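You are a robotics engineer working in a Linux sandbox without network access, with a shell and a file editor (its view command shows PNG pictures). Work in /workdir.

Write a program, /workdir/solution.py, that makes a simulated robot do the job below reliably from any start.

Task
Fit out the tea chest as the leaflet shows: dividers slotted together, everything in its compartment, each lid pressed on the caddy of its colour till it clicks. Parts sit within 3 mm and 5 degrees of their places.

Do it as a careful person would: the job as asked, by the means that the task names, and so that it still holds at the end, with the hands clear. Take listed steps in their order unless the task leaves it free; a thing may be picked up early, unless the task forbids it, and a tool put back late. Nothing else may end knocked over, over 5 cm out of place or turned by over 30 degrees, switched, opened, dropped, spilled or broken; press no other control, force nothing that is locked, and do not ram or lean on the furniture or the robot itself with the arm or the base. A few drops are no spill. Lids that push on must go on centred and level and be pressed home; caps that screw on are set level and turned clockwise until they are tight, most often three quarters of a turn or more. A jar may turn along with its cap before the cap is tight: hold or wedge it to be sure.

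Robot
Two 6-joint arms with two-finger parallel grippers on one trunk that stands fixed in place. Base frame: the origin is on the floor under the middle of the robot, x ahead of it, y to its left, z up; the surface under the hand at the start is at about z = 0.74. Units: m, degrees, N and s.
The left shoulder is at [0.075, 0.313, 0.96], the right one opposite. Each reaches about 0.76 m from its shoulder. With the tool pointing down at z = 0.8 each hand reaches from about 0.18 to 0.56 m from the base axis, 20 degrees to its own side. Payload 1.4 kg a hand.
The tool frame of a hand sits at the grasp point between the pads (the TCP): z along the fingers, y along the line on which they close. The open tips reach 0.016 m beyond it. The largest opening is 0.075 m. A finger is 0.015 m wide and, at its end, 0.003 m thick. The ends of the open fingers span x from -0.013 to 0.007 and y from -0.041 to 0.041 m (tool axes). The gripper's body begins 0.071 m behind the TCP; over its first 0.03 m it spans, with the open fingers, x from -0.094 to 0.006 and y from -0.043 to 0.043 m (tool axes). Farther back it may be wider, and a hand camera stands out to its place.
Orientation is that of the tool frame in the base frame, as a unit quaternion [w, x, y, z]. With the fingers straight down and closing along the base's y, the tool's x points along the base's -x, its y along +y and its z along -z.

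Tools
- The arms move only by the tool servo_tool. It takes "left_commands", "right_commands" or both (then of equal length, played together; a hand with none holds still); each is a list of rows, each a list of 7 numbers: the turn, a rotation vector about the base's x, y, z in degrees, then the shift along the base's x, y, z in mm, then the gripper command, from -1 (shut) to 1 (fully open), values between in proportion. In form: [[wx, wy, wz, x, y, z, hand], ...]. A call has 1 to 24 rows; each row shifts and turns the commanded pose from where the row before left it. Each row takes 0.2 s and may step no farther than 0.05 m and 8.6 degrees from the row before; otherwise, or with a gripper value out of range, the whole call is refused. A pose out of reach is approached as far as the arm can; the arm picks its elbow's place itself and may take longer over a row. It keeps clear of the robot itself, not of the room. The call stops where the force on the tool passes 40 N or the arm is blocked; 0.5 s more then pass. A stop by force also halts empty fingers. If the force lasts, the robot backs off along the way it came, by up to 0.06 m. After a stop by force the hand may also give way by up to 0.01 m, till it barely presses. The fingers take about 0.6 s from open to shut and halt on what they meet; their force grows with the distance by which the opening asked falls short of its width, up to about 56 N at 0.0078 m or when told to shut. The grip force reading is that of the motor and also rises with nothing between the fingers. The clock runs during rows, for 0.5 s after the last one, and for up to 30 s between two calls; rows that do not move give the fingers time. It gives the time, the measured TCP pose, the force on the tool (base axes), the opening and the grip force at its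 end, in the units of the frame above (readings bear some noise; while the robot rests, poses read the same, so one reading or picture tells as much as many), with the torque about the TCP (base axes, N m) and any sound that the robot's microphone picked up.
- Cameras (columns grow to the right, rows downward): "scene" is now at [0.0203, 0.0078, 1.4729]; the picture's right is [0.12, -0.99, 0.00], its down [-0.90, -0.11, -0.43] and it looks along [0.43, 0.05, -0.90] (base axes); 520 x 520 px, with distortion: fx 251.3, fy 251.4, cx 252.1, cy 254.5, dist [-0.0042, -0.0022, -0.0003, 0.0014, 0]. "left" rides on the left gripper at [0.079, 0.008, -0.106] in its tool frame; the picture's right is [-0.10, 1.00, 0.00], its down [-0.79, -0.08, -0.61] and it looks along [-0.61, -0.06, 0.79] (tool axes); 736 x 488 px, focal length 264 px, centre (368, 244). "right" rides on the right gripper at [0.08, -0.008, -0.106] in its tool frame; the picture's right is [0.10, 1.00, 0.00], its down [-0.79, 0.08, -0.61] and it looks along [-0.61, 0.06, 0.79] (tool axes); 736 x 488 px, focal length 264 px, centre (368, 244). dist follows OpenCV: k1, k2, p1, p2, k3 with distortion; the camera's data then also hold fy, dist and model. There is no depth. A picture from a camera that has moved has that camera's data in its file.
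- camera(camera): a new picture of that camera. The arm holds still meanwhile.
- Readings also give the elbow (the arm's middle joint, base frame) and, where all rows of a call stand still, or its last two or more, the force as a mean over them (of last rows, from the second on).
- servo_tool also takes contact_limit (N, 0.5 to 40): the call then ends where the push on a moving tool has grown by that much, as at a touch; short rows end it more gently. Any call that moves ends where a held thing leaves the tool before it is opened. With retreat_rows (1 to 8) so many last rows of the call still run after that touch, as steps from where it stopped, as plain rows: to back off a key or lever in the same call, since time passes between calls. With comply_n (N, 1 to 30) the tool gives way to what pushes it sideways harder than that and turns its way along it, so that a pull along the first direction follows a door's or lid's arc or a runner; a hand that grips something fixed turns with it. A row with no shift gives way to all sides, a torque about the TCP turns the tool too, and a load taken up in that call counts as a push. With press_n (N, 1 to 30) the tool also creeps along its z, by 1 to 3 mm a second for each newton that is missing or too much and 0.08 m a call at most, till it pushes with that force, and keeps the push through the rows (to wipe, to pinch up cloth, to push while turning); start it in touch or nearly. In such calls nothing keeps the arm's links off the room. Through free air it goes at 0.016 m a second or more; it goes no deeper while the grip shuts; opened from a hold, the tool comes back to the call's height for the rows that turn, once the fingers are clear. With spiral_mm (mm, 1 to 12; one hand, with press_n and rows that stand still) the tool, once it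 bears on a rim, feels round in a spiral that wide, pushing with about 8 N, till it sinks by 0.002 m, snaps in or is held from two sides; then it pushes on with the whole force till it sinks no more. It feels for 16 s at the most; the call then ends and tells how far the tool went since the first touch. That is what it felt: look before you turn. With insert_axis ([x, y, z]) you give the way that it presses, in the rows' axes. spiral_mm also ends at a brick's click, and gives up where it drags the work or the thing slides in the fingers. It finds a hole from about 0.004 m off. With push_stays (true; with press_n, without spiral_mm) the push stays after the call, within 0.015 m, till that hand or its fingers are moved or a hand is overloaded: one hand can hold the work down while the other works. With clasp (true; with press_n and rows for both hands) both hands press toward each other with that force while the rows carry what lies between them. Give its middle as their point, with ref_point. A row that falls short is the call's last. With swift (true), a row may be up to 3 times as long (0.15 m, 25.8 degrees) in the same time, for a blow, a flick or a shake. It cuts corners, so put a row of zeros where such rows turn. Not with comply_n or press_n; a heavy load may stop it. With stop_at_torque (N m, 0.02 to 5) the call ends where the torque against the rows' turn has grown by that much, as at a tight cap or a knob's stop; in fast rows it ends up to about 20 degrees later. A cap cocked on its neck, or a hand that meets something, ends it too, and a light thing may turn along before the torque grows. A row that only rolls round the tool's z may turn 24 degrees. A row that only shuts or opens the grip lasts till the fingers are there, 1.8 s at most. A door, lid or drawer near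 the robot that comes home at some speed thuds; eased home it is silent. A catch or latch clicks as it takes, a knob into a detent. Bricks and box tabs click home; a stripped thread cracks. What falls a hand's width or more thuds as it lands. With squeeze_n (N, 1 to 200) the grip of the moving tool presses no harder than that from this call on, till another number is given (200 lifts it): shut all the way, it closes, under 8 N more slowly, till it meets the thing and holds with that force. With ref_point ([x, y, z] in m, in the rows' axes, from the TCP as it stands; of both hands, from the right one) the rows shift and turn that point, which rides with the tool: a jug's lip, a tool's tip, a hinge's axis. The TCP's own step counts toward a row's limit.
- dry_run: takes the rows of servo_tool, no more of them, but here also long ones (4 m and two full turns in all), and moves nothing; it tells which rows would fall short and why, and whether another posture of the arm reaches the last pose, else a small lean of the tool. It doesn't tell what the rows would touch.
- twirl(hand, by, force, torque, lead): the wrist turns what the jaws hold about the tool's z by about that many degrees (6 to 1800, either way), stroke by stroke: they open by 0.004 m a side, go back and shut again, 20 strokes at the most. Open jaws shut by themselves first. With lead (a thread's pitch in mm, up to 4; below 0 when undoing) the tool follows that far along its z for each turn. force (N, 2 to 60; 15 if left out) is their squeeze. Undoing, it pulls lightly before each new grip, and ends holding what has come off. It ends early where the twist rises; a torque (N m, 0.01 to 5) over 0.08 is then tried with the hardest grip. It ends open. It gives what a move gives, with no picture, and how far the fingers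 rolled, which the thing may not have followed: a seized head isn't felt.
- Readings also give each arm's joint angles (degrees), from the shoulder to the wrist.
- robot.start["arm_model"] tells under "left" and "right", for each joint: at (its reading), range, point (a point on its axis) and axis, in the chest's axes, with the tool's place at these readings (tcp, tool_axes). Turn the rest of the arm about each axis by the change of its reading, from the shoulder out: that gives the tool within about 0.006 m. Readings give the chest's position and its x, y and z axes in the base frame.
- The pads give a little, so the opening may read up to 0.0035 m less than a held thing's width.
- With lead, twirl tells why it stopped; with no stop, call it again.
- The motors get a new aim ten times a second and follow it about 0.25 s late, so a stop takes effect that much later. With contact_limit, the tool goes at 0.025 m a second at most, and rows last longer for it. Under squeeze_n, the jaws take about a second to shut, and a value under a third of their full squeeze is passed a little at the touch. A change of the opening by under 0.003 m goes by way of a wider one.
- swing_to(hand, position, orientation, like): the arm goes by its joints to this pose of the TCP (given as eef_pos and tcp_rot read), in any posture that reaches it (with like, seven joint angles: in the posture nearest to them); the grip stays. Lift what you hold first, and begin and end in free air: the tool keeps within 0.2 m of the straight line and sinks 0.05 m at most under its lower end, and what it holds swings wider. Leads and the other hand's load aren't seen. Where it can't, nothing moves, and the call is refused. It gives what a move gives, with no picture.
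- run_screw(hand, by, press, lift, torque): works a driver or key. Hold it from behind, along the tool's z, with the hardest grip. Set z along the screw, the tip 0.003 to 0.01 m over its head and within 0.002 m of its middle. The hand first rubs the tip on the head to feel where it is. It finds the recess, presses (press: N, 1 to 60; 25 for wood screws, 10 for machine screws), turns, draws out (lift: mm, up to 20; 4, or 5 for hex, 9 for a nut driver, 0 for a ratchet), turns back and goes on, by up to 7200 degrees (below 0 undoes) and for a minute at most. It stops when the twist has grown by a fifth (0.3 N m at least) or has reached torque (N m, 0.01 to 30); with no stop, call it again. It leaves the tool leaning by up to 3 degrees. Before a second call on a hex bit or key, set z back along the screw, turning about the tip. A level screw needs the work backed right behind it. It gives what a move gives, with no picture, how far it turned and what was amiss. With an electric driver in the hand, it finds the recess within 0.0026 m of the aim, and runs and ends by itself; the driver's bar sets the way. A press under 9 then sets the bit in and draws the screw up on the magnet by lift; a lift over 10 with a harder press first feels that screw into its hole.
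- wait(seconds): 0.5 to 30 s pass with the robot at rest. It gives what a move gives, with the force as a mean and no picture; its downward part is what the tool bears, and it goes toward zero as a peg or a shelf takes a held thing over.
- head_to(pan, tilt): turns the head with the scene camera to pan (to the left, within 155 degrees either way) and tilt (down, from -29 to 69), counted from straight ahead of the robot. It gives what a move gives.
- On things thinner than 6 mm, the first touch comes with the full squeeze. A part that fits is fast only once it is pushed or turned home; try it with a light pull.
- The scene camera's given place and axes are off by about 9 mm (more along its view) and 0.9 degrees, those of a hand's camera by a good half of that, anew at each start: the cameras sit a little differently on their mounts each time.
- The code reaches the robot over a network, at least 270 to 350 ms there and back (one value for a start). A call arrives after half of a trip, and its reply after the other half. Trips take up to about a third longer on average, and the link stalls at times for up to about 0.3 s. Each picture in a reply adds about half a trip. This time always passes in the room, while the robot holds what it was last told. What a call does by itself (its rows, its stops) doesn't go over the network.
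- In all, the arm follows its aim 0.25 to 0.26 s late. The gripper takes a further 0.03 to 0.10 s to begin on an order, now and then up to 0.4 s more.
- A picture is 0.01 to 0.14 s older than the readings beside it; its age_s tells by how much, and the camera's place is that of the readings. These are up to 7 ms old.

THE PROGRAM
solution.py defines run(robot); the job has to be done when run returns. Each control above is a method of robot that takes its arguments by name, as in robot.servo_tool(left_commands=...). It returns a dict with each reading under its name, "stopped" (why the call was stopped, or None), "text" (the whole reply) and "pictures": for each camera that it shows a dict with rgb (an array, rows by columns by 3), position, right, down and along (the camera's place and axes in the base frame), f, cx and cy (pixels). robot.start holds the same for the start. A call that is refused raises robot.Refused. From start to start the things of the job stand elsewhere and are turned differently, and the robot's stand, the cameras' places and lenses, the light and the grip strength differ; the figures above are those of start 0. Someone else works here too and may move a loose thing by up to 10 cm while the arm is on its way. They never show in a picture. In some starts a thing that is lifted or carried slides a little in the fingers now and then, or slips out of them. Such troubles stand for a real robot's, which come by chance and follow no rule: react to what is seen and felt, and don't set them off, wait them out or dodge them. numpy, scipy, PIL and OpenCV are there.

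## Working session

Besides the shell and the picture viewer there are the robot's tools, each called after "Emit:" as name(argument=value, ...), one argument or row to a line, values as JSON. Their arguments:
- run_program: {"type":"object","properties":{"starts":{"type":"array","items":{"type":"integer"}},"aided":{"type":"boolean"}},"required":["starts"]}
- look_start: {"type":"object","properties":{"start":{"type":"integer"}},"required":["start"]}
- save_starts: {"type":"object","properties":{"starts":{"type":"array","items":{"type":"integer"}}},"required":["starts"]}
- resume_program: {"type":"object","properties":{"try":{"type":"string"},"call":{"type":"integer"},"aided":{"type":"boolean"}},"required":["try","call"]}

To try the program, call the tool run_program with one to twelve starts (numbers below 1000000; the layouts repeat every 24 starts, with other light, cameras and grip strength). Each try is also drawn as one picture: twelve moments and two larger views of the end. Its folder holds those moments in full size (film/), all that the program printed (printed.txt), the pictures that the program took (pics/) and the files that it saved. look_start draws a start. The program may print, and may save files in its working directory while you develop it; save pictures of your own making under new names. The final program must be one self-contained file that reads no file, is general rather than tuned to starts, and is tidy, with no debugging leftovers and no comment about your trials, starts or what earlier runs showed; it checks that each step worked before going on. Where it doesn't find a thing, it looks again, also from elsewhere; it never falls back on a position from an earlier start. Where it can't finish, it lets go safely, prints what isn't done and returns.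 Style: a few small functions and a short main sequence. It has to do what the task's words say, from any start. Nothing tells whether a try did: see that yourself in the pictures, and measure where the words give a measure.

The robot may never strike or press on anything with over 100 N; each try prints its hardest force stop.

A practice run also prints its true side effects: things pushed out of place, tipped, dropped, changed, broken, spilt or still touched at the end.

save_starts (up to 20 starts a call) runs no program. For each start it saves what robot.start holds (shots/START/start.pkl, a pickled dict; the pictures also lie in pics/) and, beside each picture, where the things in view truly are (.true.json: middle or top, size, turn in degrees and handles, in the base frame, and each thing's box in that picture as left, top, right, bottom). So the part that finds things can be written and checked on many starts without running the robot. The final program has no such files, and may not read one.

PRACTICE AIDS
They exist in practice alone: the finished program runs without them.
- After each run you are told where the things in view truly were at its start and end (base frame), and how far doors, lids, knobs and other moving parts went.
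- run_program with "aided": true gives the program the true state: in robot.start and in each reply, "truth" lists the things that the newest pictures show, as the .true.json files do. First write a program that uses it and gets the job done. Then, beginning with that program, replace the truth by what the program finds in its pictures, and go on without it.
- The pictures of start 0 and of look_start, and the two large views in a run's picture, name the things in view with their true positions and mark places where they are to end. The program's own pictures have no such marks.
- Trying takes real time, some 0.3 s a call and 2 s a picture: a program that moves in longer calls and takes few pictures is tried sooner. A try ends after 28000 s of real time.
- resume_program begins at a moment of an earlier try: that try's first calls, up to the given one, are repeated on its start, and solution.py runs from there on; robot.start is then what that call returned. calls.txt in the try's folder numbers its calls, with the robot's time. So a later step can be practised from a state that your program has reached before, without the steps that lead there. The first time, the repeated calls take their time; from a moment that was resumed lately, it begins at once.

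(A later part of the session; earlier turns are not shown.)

```bash
cd /workdir; cat src/c_vision.py src/d_arm.py
```

```text
# ---------------------------------------------------------------- vision

class Thing:
    def __init__(self, kind, colour, pose=None):
        self.kind, self.colour, self.pose, self.stowed = kind, colour, pose, False
        self.size, self.round = np.array(KINDS[kind][1], float), KINDS[kind][2]

    def __str__(self):
        return f"{self.colour} {self.kind}"

    def edges(self, eye):
        return KINDS[self.kind][0](eye, self.colour)

    def middle(self, pose=None):
        return (self.pose if pose is None else pose) @ shift(z=self.size[Z] / 2)

    def corners(self, pose=None):
        """The corners of the box around it, and the middles of the box's long edges."""
        return apply(self.pose if pose is None else pose, np.transpose(grid((-.5, 0, .5), (-.5, .5), (0, 1))) * self.size)

    def bottom(self, pose):
        """The height of its lowest point."""
        half, up = self.size / 2, abs(pose[Z, :3])
        depth = half[Z] * up[Z] + half[X] * norm(up[:2]) if self.round else half @ up
        return self.middle(pose)[Z, 3] - depth

    def solids(self, pose=None):
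        """The boxes or cylinders it is made of: middle pose, half size, whether round."""
        middle = self.middle(pose)
        if self.kind != "chest":
            return [(middle, self.size / 2, self.round)]
        walls = [((x, 0, 0), (5.5, 149, 22.5)) for x in (-59.5, 59.5)]
        walls += [((0, y, 0), (65, 5.5, 22.5)) for y in (-143.5, 143.5)]
        return [(middle @ shift(*at), np.array(half), False) for at, half in walls]


def hidden(eye, points, solids):
    """Which points one of the solids hides from the eye."""
    if not solids:
        return np.zeros(len(points), bool)
    middles, halves, is_round = map(np.array, zip(*solids))
    local = apply(inv(middles), eye[None])[:, 0]
    inward = inv(middles @ turn(Z, is_round * np.degrees(np.arctan2(local[:, Y], local[:, X]))))
    origin = np.moveaxis(apply(inward, points), -1, 0)
    ray = np.moveaxis(apply(inward, eye[None]), -1, 0) - origin + 1e-6
    centre, half = -origin / ray, halves.T[..., None] / abs(ray)
    first, last = (centre - half).max(0), (centre + half).min(0)
    return (np.maximum(first, 1.5 / norm(points - eye)) < np.minimum(last, 1)).any(0)


def ramp(values, low, high):
    return np.clip((values - low) / (high - low), 0, 1)


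class View:
    """A picture with its camera's pose; colours are counted relative to the table's white."""

    def __init__(self, picture, pose, white):
        self.pose, self.focal = pose, picture["f"]
        self.centre = np.array([picture["cx"], picture["cy"]]) - .5
        self.rgb, self.white = picture["rgb"], white
        self.covered = np.zeros(self.rgb.shape[:2], np.uint8)
        self.maps, self.sketches = None, {}

    def patch(self, pixels=((0, 0), (9999, 9999)), margin=0):
        """The part of the picture around the pixels. Only a patch keeps maps, which are large."""
        if self.maps is not None:
            return self
        size = np.array(self.covered.shape[::-1])
        left, top = corner = np.clip(np.min(pixels, 0) - margin, 0, size - 8).astype(int)
        right, bottom = np.clip(np.max(pixels, 0) + margin, corner + 8, size).astype(int)
        patch = copy.copy(self)
        patch.rgb, patch.covered = self.rgb[top:bottom, left:right], self.covered[top:bottom, left:right]
        patch.centre, patch.maps = self.centre - corner, {}
        return patch

    def glimpse(self, name, points):
        """The named map at the points, read from a small blurred copy."""
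        if not self.sketches:
            patch = self.patch()
            self.sketches = {key: patch.map(key, 3)[::4, ::4].copy() for key in (*COLOURS, "curls")}
        return self.sample(self.sketches[name], self.project(points) / 4)

    def project(self, points, poses=np.eye(4)):
        """The pixels of the points, which are given in the frame of a pose or of each of many."""
        seen = (inv(self.pose) @ poses).astype(np.float32)
        x, y, z = np.moveaxis(seen[..., :3, :3] @ np.float32(points).T + seen[..., :3, 3:], -2, 0)
        scale = self.focal / np.maximum(z, 1)
        return np.stack([np.clip(along * scale + np.float32(centre), -2000, 3000)
                         for along, centre in zip((x, y), self.centre)], -1)

    def cast(self, pixels, height):
        """Where the rays through the pixels meet a level plane."""
        flat = (np.asarray(pixels) - self.centre) / self.focal
        rays = rotate(self.pose, np.concatenate([flat, np.ones_like(flat[..., :1])], -1))
        run = (height - self.pose[Z, 3]) / np.minimum(rays[..., 2:], -1e-3)
        return place_of(self.pose) + rays * run

    @staticmethod
    def sample(image, pixels, outside=0.):
        where = pixels.reshape(-1, pixels.shape[-2], 2).astype(np.float32)
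        values = cv2.remap(image, where, None, cv2.INTER_LINEAR, borderValue=(outside,) * 4)
        return values.reshape(pixels.shape[:-1] + image.shape[2:])

    def shows(self, pixels):
        return self.sample(self.covered, pixels, 255) == 0

    def cover(self, tool, opening, margin=5):
        """Marks the pixels that the camera's own hand takes up."""
        sections = finger_sections(opening)
        parts = [finger[k:k + 2].reshape(-1, 3) for finger in sections for k in range(len(FINGER) - 1)]
        parts.append(np.transpose(grid((-94, 6), (-44, 44), (-63, -125))))
        mask = np.zeros(self.covered.shape, np.uint8)
        for corners in parts:
            pixels = np.round(self.project(corners, tool)).astype(np.int32)
            cv2.fillConvexPoly(mask, cv2.convexHull(pixels), 255)
        self.covered = cv2.dilate(mask, np.ones((margin, margin), np.uint8))

    def map(self, name, blur=0):
        """How much each pixel has the named colour, or else the picture's edges or curls."""
        if (name, blur) not in self.maps:
            if blur:
                result = cv2.GaussianBlur(self.map(name), (0, 0), blur)
            else:
                result = self.colour_map(*COLOURS[name]) if name in COLOURS else getattr(self, name)()
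                result[self.covered > 0] *= name == "smooth"
            self.maps[name, blur] = result
        return self.maps[name, blur]

    def smooth(self):
        return cv2.GaussianBlur(self.rgb / np.float32(self.white), (0, 0), .7)

    def edges(self):
        """The direction of each pixel's edge, as the cosine and sine of twice its angle."""
        smooth = np.log(cv2.GaussianBlur(self.map("smooth"), (0, 0), .6) + .06)
        gx, gy = (cv2.Sobel(smooth, -1, *order, scale=1 / 8) for order in ((1, 0), (0, 1)))
        xx, yy, xy = (cv2.transform(a * b, np.ones((1, 3))) for a, b in ((gx, gx), (gy, gy), (gx, gy)))
        return np.dstack([xx - yy, 2 * xy]) / (xx + yy + 6e-4)[..., None]

    def curls(self):
        """Where white things have edges that run in many directions."""
        busy = cv2.GaussianBlur(norm(self.map("edges")), (0, 0), 6) - norm(self.map("edges", 6))
        return 3 * busy * self.map("white", 6) ** 2

    def colour_map(self, hue, spread, saturation, brightness):
        if "hue" not in self.maps:
            red, green, blue = cv2.split(np.log(self.map("smooth") + .04))
            strength, angle = cv2.cartToPolar(red - (green + blue) / 2, (green - blue) * .866)
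            self.maps["hue"] = np.degrees(angle), strength, np.exp(cv2.max(red, cv2.max(green, blue))) - .04
        angle, strength, value = self.maps["hue"]
        off = np.abs(angle - hue % 360)
        result = ramp(np.minimum(off, 360 - off), 2 * spread, spread)
        for measure, (low, high) in ((strength, saturation), (value, brightness)):
            result *= ramp(measure, low - .2 * abs(low), low + .2 * abs(low)) * ramp(measure, 1.2 * high, .8 * high)
        return result


class Outline:
    """The edge samples of a shape at a pose, without those that solids hide from the camera."""

    def __init__(self, view, edges_of, pose, solids=()):
        eye = apply(inv(pose), place_of(view.pose))
        points, along, outward, colours = np.split(np.vstack(edges_of(eye)), [3, 6, 9], 1)
        across = unit(np.cross(along, points - eye))
        across *= np.where(np.sum(across * outward, 1) < 0, -1, 1)[:, None]
        keep = ~hidden(place_of(view.pose), apply(pose, points), solids)
        keep &= norm(np.cross(along, unit(points - eye))) > .25
        self.total, self.points, self.colours = len(points), points[keep], colours[keep, 0]
        self.across = (across * norm(points - eye)[:, None] / view.focal)[keep]

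    def thin(self, count):
        step = len(self.points) // count + 1
        self.points, self.colours, self.across = self.points[::step], self.colours[::step], self.across[::step]
        self.total /= step

    def groups(self):
        return [(name, self.colours == k) for k, name in enumerate(COLOURS) if k in self.colours]

    def rough_score(self, view, poses, blur):
        """How well the blurred picture bears out each of many poses."""
        inner, outer = (view.project(self.points + side * blur * self.across, poses)
                        for side in (-1, 1))
        nx, ny = np.moveaxis(outer - inner, -1, 0)
        edge = view.sample(view.map("edges", blur * .6), (inner + outer) / 2)
        score = ((edge[..., 0] * (nx * nx - ny * ny) + edge[..., 1] * 2 * nx * ny) / (nx * nx + ny * ny + 1e-6)).sum(-1)
        for colour, group in self.groups():
            image = view.map(colour, blur * .6)
            contrast = view.sample(image, inner[:, group]) - view.sample(image, outer[:, group])
            score += contrast.sum(-1) * (.3 if colour in ("white", "dark") else 1.5)
        return score / self.total

    def match(self, view, pose, reach):
        """Looks across each sample for an edge. Gives its normal, offset, weight and colour."""
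        pixels = view.project(self.points, pose)
        normals = unit(view.project(self.points + self.across, pose) - pixels)
        offsets = np.arange(-reach - 1, reach + 1.1, .5)
        track = pixels[:, None] + normals[:, None] * offsets[:, None]
        aside = normals[:, None, ::-1] * [-1.2, 1.2]
        strips = np.array([view.sample(view.map("smooth"), track + k * aside) for k in (-1, 0, 1)])
        profile = strips.mean(0)
        slope = norm(profile[:, 2:] - profile[:, :-2])
        slant = norm(strips[2] - strips[0])[:, 2:-2] / 2.4
        left, here, right = slope[:, :-2], slope[:, 1:-1], slope[:, 2:]
        strength = here / (profile[:, 2:-2].mean(-1) + .15)
        merit = (here >= left) * (here > right) * (here > 2 * slant) * ramp(strength, .012, .03)
        merit *= strength / (strength + .1) * np.exp(-.5 * (offsets[2:-2] / reach) ** 2)
        tint = np.full(len(pixels), np.nan)
        for colour, group in self.groups():
            inner, outer = (view.sample(view.map(colour), track[group, 2:-2] + k * normals[group, None])
                            for k in (-2, 2))
            merit[group] *= .6 / reach + np.clip(inner - outer, 0, 1)
            tint[group] = inner[:, inner.shape[1] // 2]
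        at = np.arange(len(pixels)), merit.argmax(1)
        bulge = np.maximum(2 * here[at] - left[at] - right[at], 1e-6)
        offset = offsets[2:-2][at[1]] + .25 * (right[at] - left[at]) / bulge
        clear = view.shows(track)
        middle = len(offsets) // 2
        shown = clear[:, middle - 4:middle + 5].all(1)
        weight = shown * clear[at[0], at[1] + 2] * (merit[at] > 0) * np.maximum(ramp(strength[at], 0, .08), .3)
        if reach > 4:
            weight *= np.where(np.isnan(tint), .1, ramp(merit[at], 0, .3))
        return pixels, normals, np.where(weight > 0, offset, 0), weight, shown, tint


class Fit:
    """Fits a shape's edges to a picture.

    The shape may shift and turn about the pivot by about the given spread (six numbers).
    The result has the pose, the share of the samples that show, the share of these that
    lie on an edge (support) and have their colour (tint), and the remaining spread.
    """

    def __init__(self, view, edges_of, start, pivot, spread, solids=()):
        self.edges_of, self.solids = edges_of, solids
        self.pivot, self.lever, self.prior = pivot, inv(pivot) @ start, np.array(spread, float)
        self.pose, self.offset, self.spread = start, np.zeros(6), self.prior
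        self.shown = self.support = self.tint = self.quality = 0.
        outline = Outline(view, edges_of, start, solids)
        if len(outline.points) < 8:
            return
        pixels = view.project(outline.points, start)
        swing = view.project(outline.points, self.pose_at(np.diag(self.prior))) - pixels
        swing = np.median(norm(swing), 1).max()
        self.view = view.patch(pixels, 25 + 2.5 * swing)
        self.search(outline, swing)
        for reach in (20, 14, 8, 4, 3, 2, 2):
            if reach <= max(4, min(1.5 * swing, np.linalg.eigvalsh(np.cov(pixels.T))[0] ** .5 / 2)):
                self.refine(reach)

    def pose_at(self, offsets):
        return self.pivot @ twist(offsets) @ self.lever

    def search(self, outline, swing):
        outline.thin(70)
        random, best = np.random.default_rng(0), np.zeros((1, 6))
        for count, width in ((800, 1.2), (350, .3), (200, .12)):
            offsets = best[np.arange(count) % len(best)] + random.normal(size=(count, 6)) * self.prior * width
            offsets = np.vstack([best, offsets])
            blur = 6 if swing * width > 18 else 3 if swing * width > 5 else 1.5
            score = outline.rough_score(self.view, self.pose_at(offsets), blur)
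            best = offsets[np.argsort(.004 * norm(offsets / self.prior) ** 2 - score)[:10]]
        self.offset, self.pose = best[0], self.pose_at(best[0])

    def refine(self, reach):
        outline = Outline(self.view, self.edges_of, self.pose, self.solids)
        if len(outline.points) < 8:
            return
        pixels, normals, found, weight, shown, tint = outline.match(self.view, self.pose, reach)
        for _ in range(4):
            poses = self.pose_at(self.offset + .1 * np.eye(7, 6))
            moved = np.sum((self.view.project(outline.points, poses) - pixels) * normals, -1)
            miss, slopes = found - moved[6], (moved[:6] - moved[6]) / .1
            trust = weight / (1 + (miss / (reach * .2)) ** 2) / (reach * .3) ** 2
            information = (slopes * trust) @ slopes.T + np.diag(self.prior ** -2.)
            pull = slopes @ (trust * miss) - self.offset / self.prior ** 2
            self.offset = self.offset + np.linalg.solve(information, pull)
        self.pose, self.spread = self.pose_at(self.offset), np.sqrt(np.diag(inv(information)))
        self.shown = shown.sum() / outline.total
        self.support = np.sum((weight > 0) & (abs(miss) < .8)) / max(shown.sum(), 12)
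        tint = tint[shown & ~np.isnan(tint)]
        self.tint = tint.sum() / max(len(tint), 4)
        self.quality = self.support * (.3 + .7 * ramp(self.tint, .1, .6))
        self.debug = (pixels - self.view.centre, normals, found, weight, shown, miss)


# ---------------------------------------------------------------- arms

TABLE = 740.
CRUISE = TABLE + 92
FRICTION = np.array([.15, .38, .3, .3, .24, .19])
# What may be amiss with an arm: joint offsets, the seat of its hand, the seat of its base.
ERROR_SPREAD = np.array([.8, 1, 1, 4, 3, 4, 1, 1, .7, .3, .3, .2, 10, 2.5, 4, .25, .8, .01])
PARKED = np.array([-8., -22, 112, 78, 90, -8])


def camera_pose(picture):
    pose = shift(*np.multiply(picture["position"], 1000))
    axes = np.transpose([picture[axis] for axis in ("right", "down", "along")])
    pose[:3, :3] = Rotation.from_matrix(axes).as_matrix()
    return pose


def white_of(rgb):
    pixels = rgb[::4, ::4].reshape(-1, 3).astype(float)
    brightness = pixels.sum(1)
    return np.median(pixels[brightness >= np.percentile(brightness, 85)], 0)


class Arm:
    """One arm. Its methods take and give true poses; joint angles are as they are read."""

    def __init__(self, robot, name, side):
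        self.robot, self.name, self.side = robot, name, side
        self.error = np.zeros(len(ERROR_SPREAD))
        self.grip, self.load, self.white = 1., None, None
        self.take_reading(robot.start)
        self.aim, self.command, self.drift = self.joints, self.joints, np.zeros(6)
        self.given_mount = inv(forward(side, self.joints)) @ camera_pose(robot.start["pictures"][name])
        self.mount = self.given_mount

    def take_reading(self, reply):
        w, x, y, z = reply[f"{self.name}_tcp_rot"]
        pose = shift(*np.multiply(reply[f"{self.name}_eef_pos"], 1000))
        pose[:3, :3] = Rotation.from_quat([x, y, z, w]).as_matrix()
        self.joints = inverse(self.side, pose)[0]
        self.opening = reply[f"{self.name}_grip_width"] * 1000
        self.force = np.array(reply[f"{self.name}_force"])
        self.reply = reply

    @staticmethod
    def joint_errors(joints, error):
        """By how much the joints truly differ from their readings: offsets, and sag."""
        out = np.sin(np.radians(np.cumsum(joints[..., 1:4], -1) - [0, ELBOW_BEND, 0]))
        return error[:6] + out @ [[0, .57, 0, 0, 0, 0], [0, .3, .15, 0, 0, 0], [0, 0, .1, .7, 0, 0]]

    def base_error(self, error):
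        return shift(*shoulder(self.side)) @ twist(error[12:]) @ shift(*-shoulder(self.side))

    def tool_at(self, joints, error=None):
        error = self.error if error is None else error
        true = joints + self.joint_errors(joints, error)
        return self.base_error(error) @ forward(self.side, true) @ twist(error[6:12])

    @property
    def tool(self):
        return self.tool_at(self.joints)

    def joints_for(self, tool):
        """The joint readings for the pose(s), and the margin left to the arm's limits."""
        tool = inv(self.base_error(self.error)) @ tool @ inv(twist(self.error[6:12]))
        true, slack = inverse(self.side, tool)
        joints = true - self.joint_errors(true - self.joint_errors(true, self.error), self.error)
        room = np.minimum(joints - LOWEST, HIGHEST - joints).min(-1) - 3
        return joints, np.minimum(np.minimum(room, slack - 2), joints[..., 2] - ELBOW_BEND - 6)

    def reaches(self, tool):
        return self.joints_for(tool)[1] > 0

    def drawn_in(self, tool):
        """The pose, drawn toward the shoulder as far as it takes to reach it."""
        inward = unit((shoulder(self.side) - place_of(tool)) * [1, 1, 0])
        poses = shift(*np.outer(inward, np.arange(0, 150, 2))) @ tool
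        return poses[np.argmax(self.reaches(poses))]

    def points(self):
        """Points on the hand and on what it holds, in the tool frame."""
        points = hand_points(self.opening)
        if self.load:
            thing, hold = self.load
            points = np.vstack([points, thing.corners(hold)])
        return points

    def bottom(self, tool):
        return apply(tool, self.points())[..., Z].min(-1)

    def send(self, path, **options):
        """Commands a list of joint angles. Returns why the arm stopped early, if it did."""
        path = [self.command, *path]
        path = [self.command] + [row for a, b in zip(path, path[1:]) for row in self.swing(a, b, 48, 8.4)]
        poses = forward(self.side, np.array(path))
        rows = [[*map(float, step[3:]), *map(float, step[:3]), self.grip]
                for step in step_between(poses[:-1], poses[1:])]
        for first in range(0, len(rows), 24):
            reply = self.robot.servo_tool(**{f"{self.name}_commands": rows[first:first + 24]}, **options)
            self.take_reading(reply)
            if reply["stopped"]:
                self.aim, self.command = self.joints, self.joints + self.drift
                return reply["stopped"]
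        self.command = path[-1]
        return None

    def push(self, path):
        """Leads the joints along a path, each commanded ahead by what friction holds back."""
        commands = []
        for joints in path:
            self.drift = np.clip(self.drift + 8 * (joints - self.aim), -FRICTION, FRICTION)
            self.aim = joints
            commands.append(joints + self.drift)
        stopped = self.send(commands + commands[-1:])
        if stopped:
            raise Setback(f"the {self.name} arm was stopped: {stopped}")

    def move(self, path):
        """Follows a path through free air; where the arm comes to rest counts as its aim."""
        self.push(path)
        LOG('  move', self.name, len(path), 'miss', step_between(self.tool_at(self.aim), self.tool), self.joints - self.aim, 'F', self.force)
        self.aim, self.command = self.joints, self.joints + self.drift

    def swing(self, start, end, pace=36., turning=7.):
        """Rows that lead by the joints from start to end."""
        for count in itertools.count(1):
            path = np.linspace(start, end, count + 1)
            poses = forward(self.side, path)
            steps = step_between(poses[:-1], poses[1:])
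            if norm(steps[:, :3]).max() <= pace and norm(steps[:, 3:]).max() <= turning:
                return list(path[1:])

    def line(self, start, goal, pace):
        """Rows that lead straight from the joint angles at start to the goal pose."""
        pose = self.tool_at(start)
        step = step_between(pose, goal)
        count = int(max(norm(step[:3]) / pace, norm(step[3:]) / min(6, pace / 2))) + 1
        path = [start]
        for k in range(1, count + 1):
            path += self.swing(path[-1], self.joints_for(self.drawn_in(stepped(pose, step * k / count)))[0])
        return path[1:]

    def raised(self, tool, height):
        return self.drawn_in(shift(z=max(0, height - self.bottom(tool))) @ tool)

    def route(self, goal):
        """Rows that lead up, over all that stands on the table, and down to the goal."""
        for height in CRUISE + np.arange(0, 120, 15):
            up, over = (self.raised(pose, height) for pose in (self.tool_at(self.aim), goal))
            across = self.swing(self.joints_for(up)[0], self.joints_for(over)[0])
            if self.bottom(self.tool_at(np.array(across))).min() > CRUISE - 4:
                break
        rise = self.line(self.aim, up, 25)
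        rise += rise[-1:] * (len(rise) > 1)
        descent = self.line(across[-1], goal, 20)
        return rise + across + across[-1:] * (len(descent) > 1) + descent

    def travel(self, goal):
        self.move(self.route(goal))

    def slide(self, goal, pace=12.):
        self.move(self.line(self.aim, goal, pace))

    def settle(self, goal, pace=12., within=.5):
        """Slides to the goal and corrects what the soft joints fall short by."""
        for _ in range(4):
            miss = step_between(self.tool, self.drawn_in(goal))
            if norm(miss * [1, 1, 1, 2, 2, 2]) < within:
                break
            self.slide(goal, pace)

    def lean(self, goal, pace=6.):
        """Aims at a goal that something may be in the way of."""
        self.push(self.line(self.aim, goal, pace))
        LOG('  lean', self.name, 'miss', step_between(goal, self.tool), self.joints - self.aim, 'F', self.force, self.reply[f'{self.name}_wrist_torque'])

    def park(self):
        if abs(self.joints - PARKED).max() > 3:
            self.travel(self.tool_at(PARKED))

        """The opening that the fingers take with the next move."""
        self.grip = float(np.clip(2 * opening / FULL_OPENING - 1, -1, 1))

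    def grip_now(self, opening):
        self.set_grip(opening)
        self.push([self.aim])

    def look(self):
        picture = self.robot.camera(camera=self.name)["pictures"][self.name]
        self.joints = inverse(self.side, camera_pose(picture) @ inv(self.given_mount))[0]
        if self.white is None:
            self.white = white_of(picture["rgb"])
        view = View(picture, self.tool @ self.mount, self.white)
        view.cover(self.tool, self.opening)
        view.arm, view.joints = self, self.joints
        return view
```

```bash
cd /workdir; cat src/e_survey.py src/f_detect.py
```

```text
# ---------------------------------------------------------------- getting to know the place

def find_chest(robot):
    """The chest, roughly, as the scene camera sees it."""
    picture = robot.camera(camera="scene")["pictures"]["scene"]
    view = View(picture, camera_pose(picture), white_of(picture["rgb"])).patch()
    chest = Thing("chest", "brown")
    fits = [Fit(view, chest.edges, start, start, (60, 60, 8, 1, 1, 5))
            for start in shift(*grid((430, 570), (-150, 0, 150)), TABLE)]
    best = max(fits, key=lambda fit: fit.quality)
    LOG('scene chest', untwist(best.pose), best.quality)
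    if best.quality < .4:
        raise Setback("the chest is not to be seen")
    chest.pose = shift(*best.pose[:2, 3], TABLE) @ turn(Z, heading_of(best.pose))
    return chest


def vantages(arm, chest, lowest=CRUISE + 10):
    """Many tool poses that the arm reaches, well above the table and short of the leaflet."""
    random = np.random.default_rng(1)
    bearing, out, height, aim, tilt, roll = random.uniform(
        (-75, 200, lowest + 15, -100, -20, -15), (40, 600, 1030, 100, 50, 15), (6000, 6)).T
    tools = (shift(*shoulder(arm.side)[:2], height) @ turn(Z, arm.side * bearing) @ shift(x=out)
             @ pointing(aim, tilt) @ turn(X, roll))
    tools = tools[arm.joints_for(tools)[1] > 6]
    points = apply(tools, hand_points(FULL_OPENING)[::3])
    middle = place_of(chest.pose)
    return tools[(points[..., Z].min(1) > lowest) & (points[..., X].min(1) > 150)
                 & (points[..., X].max(1) < middle[X] + 130)
                 & (abs(points[..., Y] - middle[Y]).max(1) < 530)
                 & ((points[..., Y] * arm.side).min(1) > -150)]


def in_sight(arm, tools, points, margin=15):
    """For each tool pose, which points the open hand's camera would show."""
    picture = arm.robot.start["pictures"][arm.name]
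    view = View(picture, np.eye(4), 1.)
    view.cover(inv(arm.mount), FULL_OPENING, 2 * margin)
    view.covered[:margin] = view.covered[:, :margin] = view.covered[:, -margin:] = 255
    return view.shows(view.project(points, inv(tools @ arm.mount)))


def find_fingers(arm, view):
    """Sets the camera's place on the hand by the look of the fingers."""
    view.covered[:] = 0
    start = view.pose @ inv(arm.given_mount)
    fit = Fit(view, lambda eye: finger_edges(arm.opening), start, view.pose, (5, 5, 6, .4, .4, .4))
    LOG('fingers', arm.name, fit.offset, fit.support)
    return fit.support, inv(fit.pose) @ view.pose


def adjust(arms, chest, sightings):
    """Finds the arms' errors and the chest's pose that best explain where it was seen."""
    size = len(ERROR_SPREAD)
    first = np.array([*chest.pose[:2, 3], heading_of(chest.pose)])

    def unpack(values):
        x, y, heading = first + values[-3:]
        return values[:-3].reshape(-1, size), shift(x, y, TABLE) @ turn(Z, heading)

    def misses(values):
        errors, pose = unpack(values)
        result = [(errors / ERROR_SPREAD).ravel(), values[-3:] / [30, 30, 5]]
        for arm, error in zip(arms, errors):
            if sightings[arm]:
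                joints, seen = map(np.array, zip(*sightings[arm]))
                miss = untwist(inv(arm.tool_at(joints, error)) @ pose @ inv(arm.mount @ seen))
                miss = miss / [1.5, 1.5, 1.5, .3, .3, .3]
                result.append((miss / (1 + (miss / 3) ** 2) ** .25).ravel())
        return np.concatenate(result)

    solution = least_squares(misses, np.concatenate([arm.error for arm in arms] + [np.zeros(3)]))
    errors, chest.pose = unpack(solution.x)
    for arm, error in zip(arms, errors):
        arm.error = error
    return np.sqrt(np.mean(solution.fun[2 * size + 3:] ** 2))


def calibrate(arms, chest):
    """Shows each hand's camera the chest from several postures. Returns the pictures."""
    sightings, views = {arm: [] for arm in arms}, []
    corners = np.transpose(grid((-65, 0, 65), (-149, -75, 0, 75, 149), (0, 45)))
    for arm in arms:
        visited, mounts = [], []
        while len(sightings[arm]) < 6 and len(visited) < 10:
            tools = vantages(arm, chest, CRUISE + (10 if len(sightings[arm]) > 1 else 40))
            shown = in_sight(arm, tools, apply(chest.pose, corners), 25).mean(1)
            distance = norm(place_of(tools @ arm.mount) - place_of(chest.pose))
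            joints = arm.joints_for(tools)[0]
            novelty = np.min([norm((joints - other) * [2, 2, 2, 1.5, 1, .5])
                              for other in visited or [joints]], 0)
            choice = np.argmax(np.minimum(novelty, 110) + 500 * shown - np.maximum(distance, 300) * .8)
            visited.append(joints[choice])
            arm.travel(tools[choice])
            view = arm.look()
            mounts.append(find_fingers(arm, view))
            arm.mount = max(mounts, key=lambda mount: mount[0])[1]
            view.pose = arm.tool @ arm.mount
            view.cover(arm.tool, arm.opening)
            turns = 4.5 if len(sightings[arm]) < 2 else 2
            fit = Fit(view, chest.edges, chest.pose, view.pose, (12, 12, 12, turns, turns, turns))
            fit = Fit(view, chest.edges, fit.pose, fit.pose, (6, 6, 10, 3, 3, 3))
            views.append(view)
            if fit.quality > .7 and fit.shown > .6:
                sightings[arm].append((arm.joints, inv(view.pose) @ fit.pose))
                misfit = adjust(arms, chest, sightings)
                LOG('calib', arm.name, shown[choice], distance[choice], fit.quality, fit.shown, 'misfit', misfit)
        LOG('error', arm.name, arm.error, place_of(arm.mount) - place_of(arm.given_mount), untwist(chest.pose))
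        if len(sightings[arm]) < 4:
            raise Setback(f"the {arm.name} camera does not make out the chest")
        arm.park()
    for view in views:
        view.pose = view.arm.tool_at(view.joints) @ view.arm.mount
    return views


def survey(arms, chest, spots, views=()):
    """Takes pictures until each of the spots has been seen twice from near by."""
    def coverage(arm, tools):
        rays = place_of(tools @ arm.mount)[:, None] - spots
        return in_sight(arm, tools, spots) * ramp(norm(rays), 520, 340) * ramp(unit(rays)[..., Z], .4, .65)

    views = list(views)
    wanted = np.full(len(spots), 1.7)
    for view in views:
        wanted -= coverage(view.arm, view.arm.tool_at(view.joints[None]))[0]
    for arm in arms:
        own = (spots[:, Y] - chest.pose[Y, 3] / 2) * arm.side > 0
        if not own.any():
            continue
        tools = vantages(arm, chest)
        offered = coverage(arm, tools) * own
        for _ in range(6):
            gain = np.minimum(offered, np.maximum(wanted, 0)).sum(1) - norm(arm.joints_for(tools)[0] - arm.joints) * 2e-4 * own.sum()
            choice = np.argmax(gain)
            LOG('survey', arm.name, gain[choice], np.maximum(wanted, 0)[own].sum())
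            if gain[choice] < .015 * own.sum():
                break
            arm.travel(tools[choice])
            views.append(arm.look())
            wanted -= coverage(arm, tools[choice:choice + 1])[0]
            offered[norm(place_of(tools) - place_of(tools[choice])) < 50] = 0
        arm.park()
    return views


def table_spots(chest):
    x, y = grid(np.arange(-215, 300, 35), np.arange(-525, 526, 35))
    spots = np.stack([x, y, np.full(len(x), 30)], 1)
    return spots[(x < 200) | (abs(y) > 190)] + place_of(chest.pose)


# ---------------------------------------------------------------- finding things

def solids_of(things, but=()):
    return [solid for thing in things if thing.pose is not None and thing not in but
            for solid in thing.solids()]


def distances(points, solids):
    """How far each point is from the nearest of the solids; below zero inside."""
    nearest = np.full(points.shape[:-1], 1e3)
    for middle, half, is_round in solids:
        local = abs((points - place_of(middle)) @ middle[:3, :3])
        if is_round:
            local, half = np.stack([norm(local[..., :2]), local[..., Z]], -1), half[1:]
        gap = local - half
        nearest = np.minimum(nearest, norm(np.maximum(gap, 0)) + np.minimum(gap.max(-1), 0))
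    return nearest


def clearness(view, points):
    """How good a look the view has at each point."""
    rays = place_of(view.pose) - points
    return (view.shows(view.project(points)) * ramp(norm(rays), 750, 200) ** 2
            * ramp(unit(rays)[..., Z], .2, .6))


def likely_spots(views, thing, region):
    """The spots in the region where the views agree best on the thing's colour."""
    spots = np.stack(grid(*(np.linspace(low, high, int(min((high - low) / 5, 180))) for low, high in region),
                          [TABLE + 4 + thing.size[Z] * .55]), -1)
    votes, weights = 0, .15
    for view in views:
        weight = clearness(view, spots)
        votes += weight * view.glimpse("curls" if thing.colour == "white" else thing.colour, spots)
        weights += weight
    votes, best = votes / weights, []
    while votes.max() > .05 and len(best) < 60:
        best.append(spots[np.argmax(votes)])
        votes[norm(spots - best[-1]) < 35] = 0
    return best


def rests(thing, toppled):
    """The attitudes in which a thing may rest, each with the height of its middle."""
    width, depth, height = thing.size
    if not toppled:
        headings = [0] if thing.round else np.arange(0, 90 if width == depth else 180, 30)
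        return [(turn(Z, heading), height / 2) for heading in headings]
    lying = [(turn(Z, heading) @ turn(X, 90), depth / 2) for heading in np.arange(0, 360, 30)]
    return lying + [(turn(X, 180), height / 2)] * (thing.kind == "lid")


def fit_thing(view, thing, pose, slack, lean, solids, heading=None, height=4):
    """Fits a thing that may have shifted by the slack and leant by the angle from the pose."""
    pivot = shift(*place_of(thing.middle(pose))) @ turn(Z, heading_of(pose))
    spread = (*np.broadcast_to(slack, 2), height, lean, lean, heading or lean)
    return Fit(view, thing.edges, pose, pivot, spread, solids)


def best_views(views, points, solids, count=3):
    merits = [np.mean(clearness(view, points) * ~hidden(place_of(view.pose), points, solids)) for view in views]
    return [views[k] for k in np.argsort(merits)[::-1][:count] if merits[k] > .04]


def examine(views, thing, spot, toppled, solids):
    """The pose near a spot that fits the thing best, and how well the clearest views agree."""
    slack = (14 + max(thing.size[X] - 50, 0) / 3, 14)
    starts = [shift(*spot[:2], TABLE + 4 + height) @ attitude @ shift(z=-thing.size[Z] / 2)
              for attitude, height in rests(thing, toppled)]
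    lean = 1 if "divider" in thing.kind else 6
    best = None, 0
    for view in best_views(views, spot + CIRCLE[::5] * max(thing.size) * .6, solids, 2):
        patch = view.patch(view.project(spot + CIRCLE * (max(thing.size) + 25)), 30)
        fits = [fit_thing(patch, thing, start, slack, lean, solids, 12) for start in starts]
        for fit in sorted(fits, key=lambda fit: -fit.quality * fit.shown ** .3)[:2]:
            if fit.quality < .3:
                continue
            checks = [fit_thing(other, thing, fit.pose, slack if lean == 1 else 3, min(lean, 4), solids, height=3)
                      for other in best_views(views, thing.corners(fit.pose), solids)]
            quality = np.average([check.quality for check in checks] + [0],
                                 weights=[check.shown for check in checks] + [.15])
            if quality > best[1]:
                best = max(checks, key=lambda check: check.quality * check.shown).pose, quality
        if best[1] > .65:
            break
    return best


def detect(views, things, wanted, region):
    """Looks in the views for the wanted things, surest first; those it finds get their poses."""
    spots, results = {}, {}
    for least, toppled in itertools.product((.66, .54, .42), (False, True)):
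        for thing in wanted:
            if thing.pose is not None:
                continue
            solids = solids_of(things)
            if str(thing) not in spots:
                spots[str(thing)] = likely_spots(views, thing, region)
            free = [spot for spot in spots[str(thing)] if distances(spot, solids) > 12]
            for spot in free[:2 if least > .6 and toppled else 5]:
                key = str(thing), toppled, *spot
                if key not in results:
                    results[key] = examine(views, thing, spot, toppled, solids)
                    LOG('examine', thing, toppled, spot, results[key][1], '' if results[key][0] is None else untwist(thing.middle(results[key][0])))
                pose, quality = results[key]
                if quality > least and distances(place_of(thing.middle(pose)), solids) > min(thing.size) / 2:
                    thing.pose = pose
                    break


def table_bounds(views, chest):
    """The lowest and the highest corner of the room over the table, found by its pale top."""
    bounds = np.array([place_of(chest.pose)] * 2) + [[0, 0, 0], [0, 0, 1000]]
    for end, axis in itertools.product((0, 1), (X, Y)):
        out, aside = grid(np.arange(170, 800, 4), np.arange(-150, 151, 50) * (3 - 2 * axis))
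        points = place_of(chest.pose) + np.outer(out * (2 * end - 1), np.eye(3)[axis]) + np.outer(aside, np.eye(3)[1 - axis])
        weights = np.array([clearness(view, points) for view in views])
        pale = np.sum(weights * [view.glimpse("white", points) for view in views], 0)
        excess = (2 * pale - weights.sum(0) - .01) / (weights.sum(0) + .01)
        bounds[end, axis] += (2 * end - 1) * (170 + 4 * np.argmax(np.cumsum(excess.reshape(-1, 7).sum(1))))
    return bounds
```

```bash
cd /workdir; cat src/g_plan.py src/h_bench.py src/i_skills.py m2.py zdev.py
```

```text
# ---------------------------------------------------------------- planning grips

PINCH = 8.
# For each kind: the height of the fingertips over its foot, and the grip's place along it.
GRIPS = {"long divider": (21, -112), "short divider": (21, -29), "carton": (42, 0),
         "caddy": (41, 0), "jar": (43, 0), "lid": (2.5, 0)}
PICK_GAP, RELEASE_GAP = 18., 5.


def ways_to_hold(thing):
    """Tool poses in the thing's frame: by its top with many tilts, and by its side."""
    height, along = GRIPS[thing.kind]
    attitudes = pointing(0, np.arange(-40, 71, 5)) @ shift(z=-PINCH)
    tips = apply(attitudes, finger_sections(0)[0, 0])[..., Z].min(1)
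    ways = shift(x=along, z=height - tips) @ attitudes
    if thing.size[Z] > 50:
        sides = shift(z=35) @ pointing(0, np.arange(-175, 180, 10)) @ shift(z=-PINCH)
        ways = np.concatenate([ways, sides])
    return ways


def spun(thing, pose):
    """The poses in which the thing looks the same; of a round one, the first has a level y."""
    if not thing.round:
        return pose @ turn(Z, np.arange(0, 360, 90 if thing.size[X] == thing.size[Y] else 180))
    return pose @ turn(Z, np.degrees(np.arctan2(pose[Z, Y], pose[Z, X])) + np.arange(0, 360, 10))


def grip_costs(bench, arm, thing, pose, ways, gap):
    """For each way to hold the thing at the pose: the best tool pose, and how awkward it is.

    The cost is endless where the arm does not reach or the hand would touch something.
    """
    tools = spun(thing, pose) @ ways[:, None]
    points = hand_points(thing.size[Y] + gap)
    allowance = 5 * ramp(points[:, Z], -15, -70)
    low, high = bench.bounds + [[-1000, -150, 0], [0, 0, 0]]
    low[Z] = thing.bottom(pose)
    costs = np.full(tools.shape[:2], np.inf)
    joints, margins = arm.joints_for(tools)
    usable = (margins > 0) & (apply(tools, points[::5])[..., Z].min(-1) > low[Z])
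    if usable.any():
        points = apply(tools[usable], points)
        near = [solid for solid in bench.solids(thing) if distances(place_of(pose), [solid]) < 240]
        room = np.minimum(distances(points, near), np.minimum(points - low, high - points).min(-1))
        room = (room - allowance).min(-1)
        costs[usable] = (np.where(room > 0, 8 * np.exp(-room / 2.5), np.inf) + 4 * np.exp(-margins[usable] / 6)
                         + ((180 - lean_of(tools[usable])) / 40) ** 2 + abs(joints - arm.joints)[usable][:, 5] / 300)
    return tools[np.arange(len(ways)), costs.argmin(1)], costs.min(1)


# ---------------------------------------------------------------- the bench

FLOOR, RIM = 7., 45.
TEAS = ("green", "yellow", "red", "blue", "purple")
ROW = (112, 56, 0, -56, -112)
# The leaflet, in its order: what goes where in the chest. A lid goes onto its caddy.
LEAFLET = (
    [("long divider", "wood", shift(z=FLOOR) @ turn(Z, 90))]
    + [("short divider", "wood", shift(0, y, FLOOR)) for y in (-84, -28, 28, 84)]
    + [("caddy", tea, shift(28, y, FLOOR)) for tea, y in zip(TEAS, ROW)]
    + [("lid", tea, shift(28, y, FLOOR + 48)) for tea, y in zip(TEAS, ROW)]
    + [("carton", "pink", shift(-28, 0, FLOOR))]
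    + [("jar", colour, shift(-28, y, FLOOR))
       for colour, y in (("amber", -112), ("white", -56), ("white", 56), ("amber", 112))])


class Bench:
    """The arms, and what is known of the table: the chest, the parts, and pictures of them."""

    def __init__(self, robot):
        self.robot, self.arms = robot, [Arm(robot, "left", 1), Arm(robot, "right", -1)]
        for arm in self.arms:
            arm.park()
        self.chest = find_chest(robot)
        self.views = survey(self.arms, self.chest, table_spots(self.chest), calibrate(self.arms, self.chest))
        self.bounds = table_bounds(self.views, self.chest)
        self.parts = [Thing(kind, colour) for kind, colour, _ in LEAFLET]
        LOG('bounds', self.bounds - place_of(self.chest.pose))

    def find(self, wanted):
        detect(self.views, [self.chest] + self.parts, wanted, np.minimum(self.bounds[:, :2], 860).T)

    def other(self, arm):
        return self.arms[arm is self.arms[0]]

    def solids(self, *but):
        return solids_of([self.chest] + self.parts, but)

    def screens(self, view, *but):
        """All that may hide something from a hand's camera, the other hand included."""
        other = self.other(view.arm)
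        return self.solids(*but) + hand_solids(other.tool, other.opening)

    def look(self, arm):
        view = arm.look()
        for holder in self.arms:
            if holder.load:
                holder.load[0].pose = holder.tool @ holder.load[1]
        return view

    def set_chest(self, pose):
        for part in self.parts:
            if part.stowed:
                part.pose = pose @ inv(self.chest.pose) @ part.pose
        self.chest.pose = pose

    def chest_edges(self, eye):
        """The edges of the chest, and the far top edges of the dividers in it."""
        edges = self.chest.edges(eye)
        for part in self.parts:
            if part.stowed and "divider" in part.kind:
                seat = inv(self.chest.pose) @ part.pose
                away = -np.sign(apply(inv(seat), eye)[Y])
                ends = apply(seat, np.array([(x, 2 * away, 38) for x in np.array([-.47, .47]) * part.size[X]]))
                edges += line(*ends, seat[:3, Y] * away, part.colour)
        return edges

    def sight_chest(self, view, slack=4):
        """Takes the chest's pose from a picture."""
        start = shift(*self.chest.pose[:2, 3], TABLE) @ turn(Z, heading_of(self.chest.pose))
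        dividers = [part for part in self.parts if part.stowed and "divider" in part.kind]
        fit = Fit(view, self.chest_edges, start, start, (slack, slack, 2.5, .4, .4, slack / 3),
                  self.screens(view, self.chest, *dividers))
        LOG('  chest', view.arm.name, fit.offset, 'q', fit.quality, 'shown', fit.shown, fit.spread)
        SHOW(view, fit, 'chest')
        if fit.quality < .5:
            raise Setback("the chest is not where it was")
        self.set_chest(fit.pose)

    def sight(self, view, thing, slack=6, lean=4, height=4):
        """Takes a thing's pose from a picture. Tells whether it was seen."""
        if "divider" in thing.kind:
            lean = 1
        fit = fit_thing(view, thing, thing.pose, slack, lean, self.screens(view, thing), height=height)
        LOG('  sight', thing, fit.offset, 'q', fit.quality, 'shown', fit.shown, fit.spread)
        SHOW(view, fit, str(thing))
        if fit.quality > .45 and fit.shown > .25:
            thing.pose = fit.pose
            return True
        return False

    def sight_load(self, view, arm, spread):
        """Takes from a picture how the arm's load sits in its fingers."""
        thing, _ = arm.load
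        pinch = arm.tool @ shift(z=PINCH)
        fit = Fit(view, thing.edges, thing.pose, pinch, spread, self.screens(view, thing))
        LOG('  load', thing, 'by', view.arm.name, fit.offset, 'q', fit.quality, 'shown', fit.shown, fit.spread)
        SHOW(view, fit, 'load')
        if fit.quality > .45:
            thing.pose, arm.load = fit.pose, (thing, inv(arm.tool) @ fit.pose)
        return fit.quality > .45


# ---------------------------------------------------------------- taking and placing

def tool_for(bench, arm, thing, pose, way, gap):
    tools, costs = grip_costs(bench, arm, thing, pose, way[None], gap)
    if np.isinf(costs[0]):
        raise Setback(f"the {arm.name} hand cannot get at the {thing}")
    return tools[0]


def take(bench, arm, thing, way):
    """Looks at the thing from above and from close by, grips it and lifts it."""
    grasp = tool_for(bench, arm, thing, thing.pose, way, PICK_GAP)
    arm.set_grip(FULL_OPENING)
    arm.travel(arm.raised(grasp, CRUISE))
    if not bench.sight(bench.look(arm), thing, 8):
        raise Setback(f"the {thing} is not where it was")
    grasp = tool_for(bench, arm, thing, thing.pose, way, PICK_GAP)
    tips = apply(grasp, finger_sections(thing.size[Y])[:, 0].reshape(-1, 3))[:, Z].min()
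    top = 2 * thing.middle()[Z, 3] - thing.bottom(thing.pose)
    arm.set_grip(thing.size[Y] + PICK_GAP)
    arm.slide(shift(z=top + 8 - tips) @ grasp)
    if not bench.sight(bench.look(arm), thing, 3, 3, 2):
        raise Setback(f"the {thing} is not where it was")
    grasp = tool_for(bench, arm, thing, thing.pose, way, PICK_GAP)
    arm.settle(grasp, 8, 1.)
    arm.grip_now(0)
    LOG('gripped', thing, arm.opening, step_between(grasp, arm.tool))
    if abs(arm.opening - thing.size[Y] + 1.5) > 4:
        raise Setback(f"the {thing} was missed")
    hold = inv(arm.tool) @ thing.pose
    hold[Y, 3] -= (hold @ inv(thing.pose) @ grasp)[Y, 3]
    arm.load = thing, hold
    arm.slide(shift(z=25) @ arm.tool, 5)


def watch(bench, arm, points):
    """Brings the other hand's camera to where it sees the points well."""
    watcher, holder = bench.other(arm), hand_solids(arm.tool, arm.opening)
    tools = vantages(watcher, bench.chest)
    eyes = place_of(tools @ watcher.mount)
    hand = apply(tools, hand_points(FULL_OPENING))
    room = distances(hand, holder + bench.solids()).min(1)
    merits = 300 * in_sight(watcher, tools, points).mean(1) - norm(eyes - points.mean(0)) - 1e3 * (room < 60)
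    best = np.argsort(-merits)[:40]
    choice = best[np.argmax([merits[k] - 300 * hidden(eyes[k], points, holder).mean() for k in best])]
    LOG('watch', eyes[choice] - points.mean(0), merits[choice])
    watcher.travel(tools[choice])
    return watcher


def best_way(bench, things, goal):
    options = []
    for arm, thing in itertools.product(bench.arms, things):
        ways = ways_to_hold(thing)
        costs = grip_costs(bench, arm, thing, thing.pose, ways, PICK_GAP)[1] + 2 * grip_costs(bench, arm, thing, goal, ways, RELEASE_GAP)[1]
        options.append((costs.min(), arm, thing, ways[costs.argmin()]))
    return min(options, key=lambda o: o[0])


def run(robot):
    bench = Bench(robot)
    bench.find(bench.parts)
    for kind, colour, place in LEAFLET[:3]:
        cost, arm, thing, way = best_way(bench, [p for p in bench.parts if p.kind == kind and not p.stowed], bench.chest.pose @ place)
        LOG('plan', thing, arm.name, cost, 180 - lean_of(way))
        take(bench, arm, thing, way)
        tool = tool_for(bench, arm, thing, bench.chest.pose @ place, inv(arm.load[1]), RELEASE_GAP)
        seat = inv(bench.chest.pose) @ tool @ arm.load[1]
        def T(dx=0, dz=0, pitch=0):
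            return bench.chest.pose @ seat @ shift(dx, 0, dz) @ turn(Y, pitch) @ inv(arm.load[1])
        arm.travel(T(0, 55))
        bench.sight_chest(bench.look(arm))
        watcher = watch(bench, arm, np.vstack([thing.corners(), bench.chest.corners()]))
        half = thing.size[X] / 2
        pitch = np.degrees(7 / 2 / half)
        def see():
            view = bench.look(arm)
            bench.sight_chest(view)
            old = arm.load
            bench.sight_load(view, arm, (2, .7, 2, .4, 3, .4))
            LOG('own  ', untwist(inv(bench.chest.pose @ seat) @ thing.pose))
            own, chest = arm.load, bench.chest.pose
            view = bench.look(watcher)
            bench.sight_chest(view)
            thing.pose = bench.chest.pose @ inv(chest) @ thing.pose
            fit = Fit(view, thing.edges, thing.pose, thing.middle(), (2, 2, 2, .5, 2, 1), bench.screens(view, thing))
            SHOW(view, fit, 'load')
            rel = inv(bench.chest.pose) @ fit.pose
            LOG('other', untwist(inv(seat) @ rel), fit.quality, fit.spread)
            bench.set_chest(chest)
            thing.pose = chest @ rel
            arm.load = thing, inv(arm.tool) @ thing.pose
        see()
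        arm.settle(T(-1.5, 38 + 3.5 + 4, pitch), 6, .4)
        see()
        arm.settle(T(-1.5, 38 + 3.5 + 4, pitch), 6, .4)
        arm.lean(T(-1.5, 38 - 1.5, pitch), 2)
        see()
        arm.lean(T(2, 38 - 1.5, pitch), 2)
        arm.lean(T(1.5, 38 - 8, pitch / 2), 2)
        see()
        arm.lean(T(0, 38 - 14, 0), 2)
        arm.lean(T(0, -3, 0), 3)
        see()
        arm.grip_now(15)
        arm.load, thing.stowed, thing.pose = None, True, bench.chest.pose @ seat
        arm.lean(shift(z=50) @ arm.tool)
        bench.sight_chest(bench.look(arm))
        bench.sight_chest(bench.look(watcher))
        watcher.park()
        arm.park()


import pickle, time, traceback
_out = open('out.txt', 'w'); _clock = [0, 0, 0]
np.set_printoptions(precision=2, suppress=True, linewidth=200)
def LOG(*a):
    print('[%d p%d t%d]' % tuple(_clock), *['%.2f' % x if isinstance(x, float) else x for x in a], file=_out, flush=True)
class Recorder:
    def __init__(s, robot):
        s._r = robot; s.start = robot.start; s.Refused = robot.Refused; s.f = open('log.pkl', 'wb'); s.put('start', {}, robot.start)
    def put(s, name, kw, r):
        r = dict(r)
        if r.get('pictures'): r['pictures'] = {c: {k: v for k, v in p.items() if k != 'rgb' or name == 'start'} for c, p in r['pictures'].items()}
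        pickle.dump((name, kw, r), s.f); s.f.flush()
    def __getattr__(s, name):
        def call(**kw):
            r = getattr(s._r, name)(**kw); _clock[0] += 1; _clock[1] += name == 'camera'; _clock[2] = r.get('clock', _clock[2]); s.put(name, kw, r)
            if name != 'camera':
                extra = [l for l in r['text'].split('\n') if not l.startswith(('clock', 'left_', 'right_', 'chest ', 'head ', 'left joints', 'right joints'))]
                if extra: LOG('TEXT', *extra)
            return r
        return call
_run = run
def run(robot):
    t, c = time.time(), time.process_time()
    try: _run(Recorder(robot))
    except Exception: LOG(traceback.format_exc()); print(traceback.format_exc()[-300:])
    LOG('real', time.time() - t, 'cpu', time.process_time() - c)
_shown = [None, 0]
def SHOW(view, fit, text):
    if _shown[0] is not view: _shown[:] = [view, 0, view.rgb[:, :, ::-1].copy()]
    im = _shown[2]; _shown[1] += 1
    if hasattr(fit, 'debug'):
        px, n, fo, w, sh, miss = fit.debug
        for u, ww, s, m in zip(px + view.centre, w, sh, miss):
            if s: cv2.circle(im, tuple(np.round(u * 8).astype(int).tolist()), 5, (0, 255, 0) if ww > 0 and abs(m) < .8 else (255, 0, 255), -1, cv2.LINE_AA, 3)
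    cv2.putText(im, 'p%d %s q%.2f' % (_clock[1], text, fit.quality), (3, 15 * _shown[1]), 0, .5, (0, 255, 255))
    cv2.imwrite('f%03d.jpg' % _clock[1], im)
```

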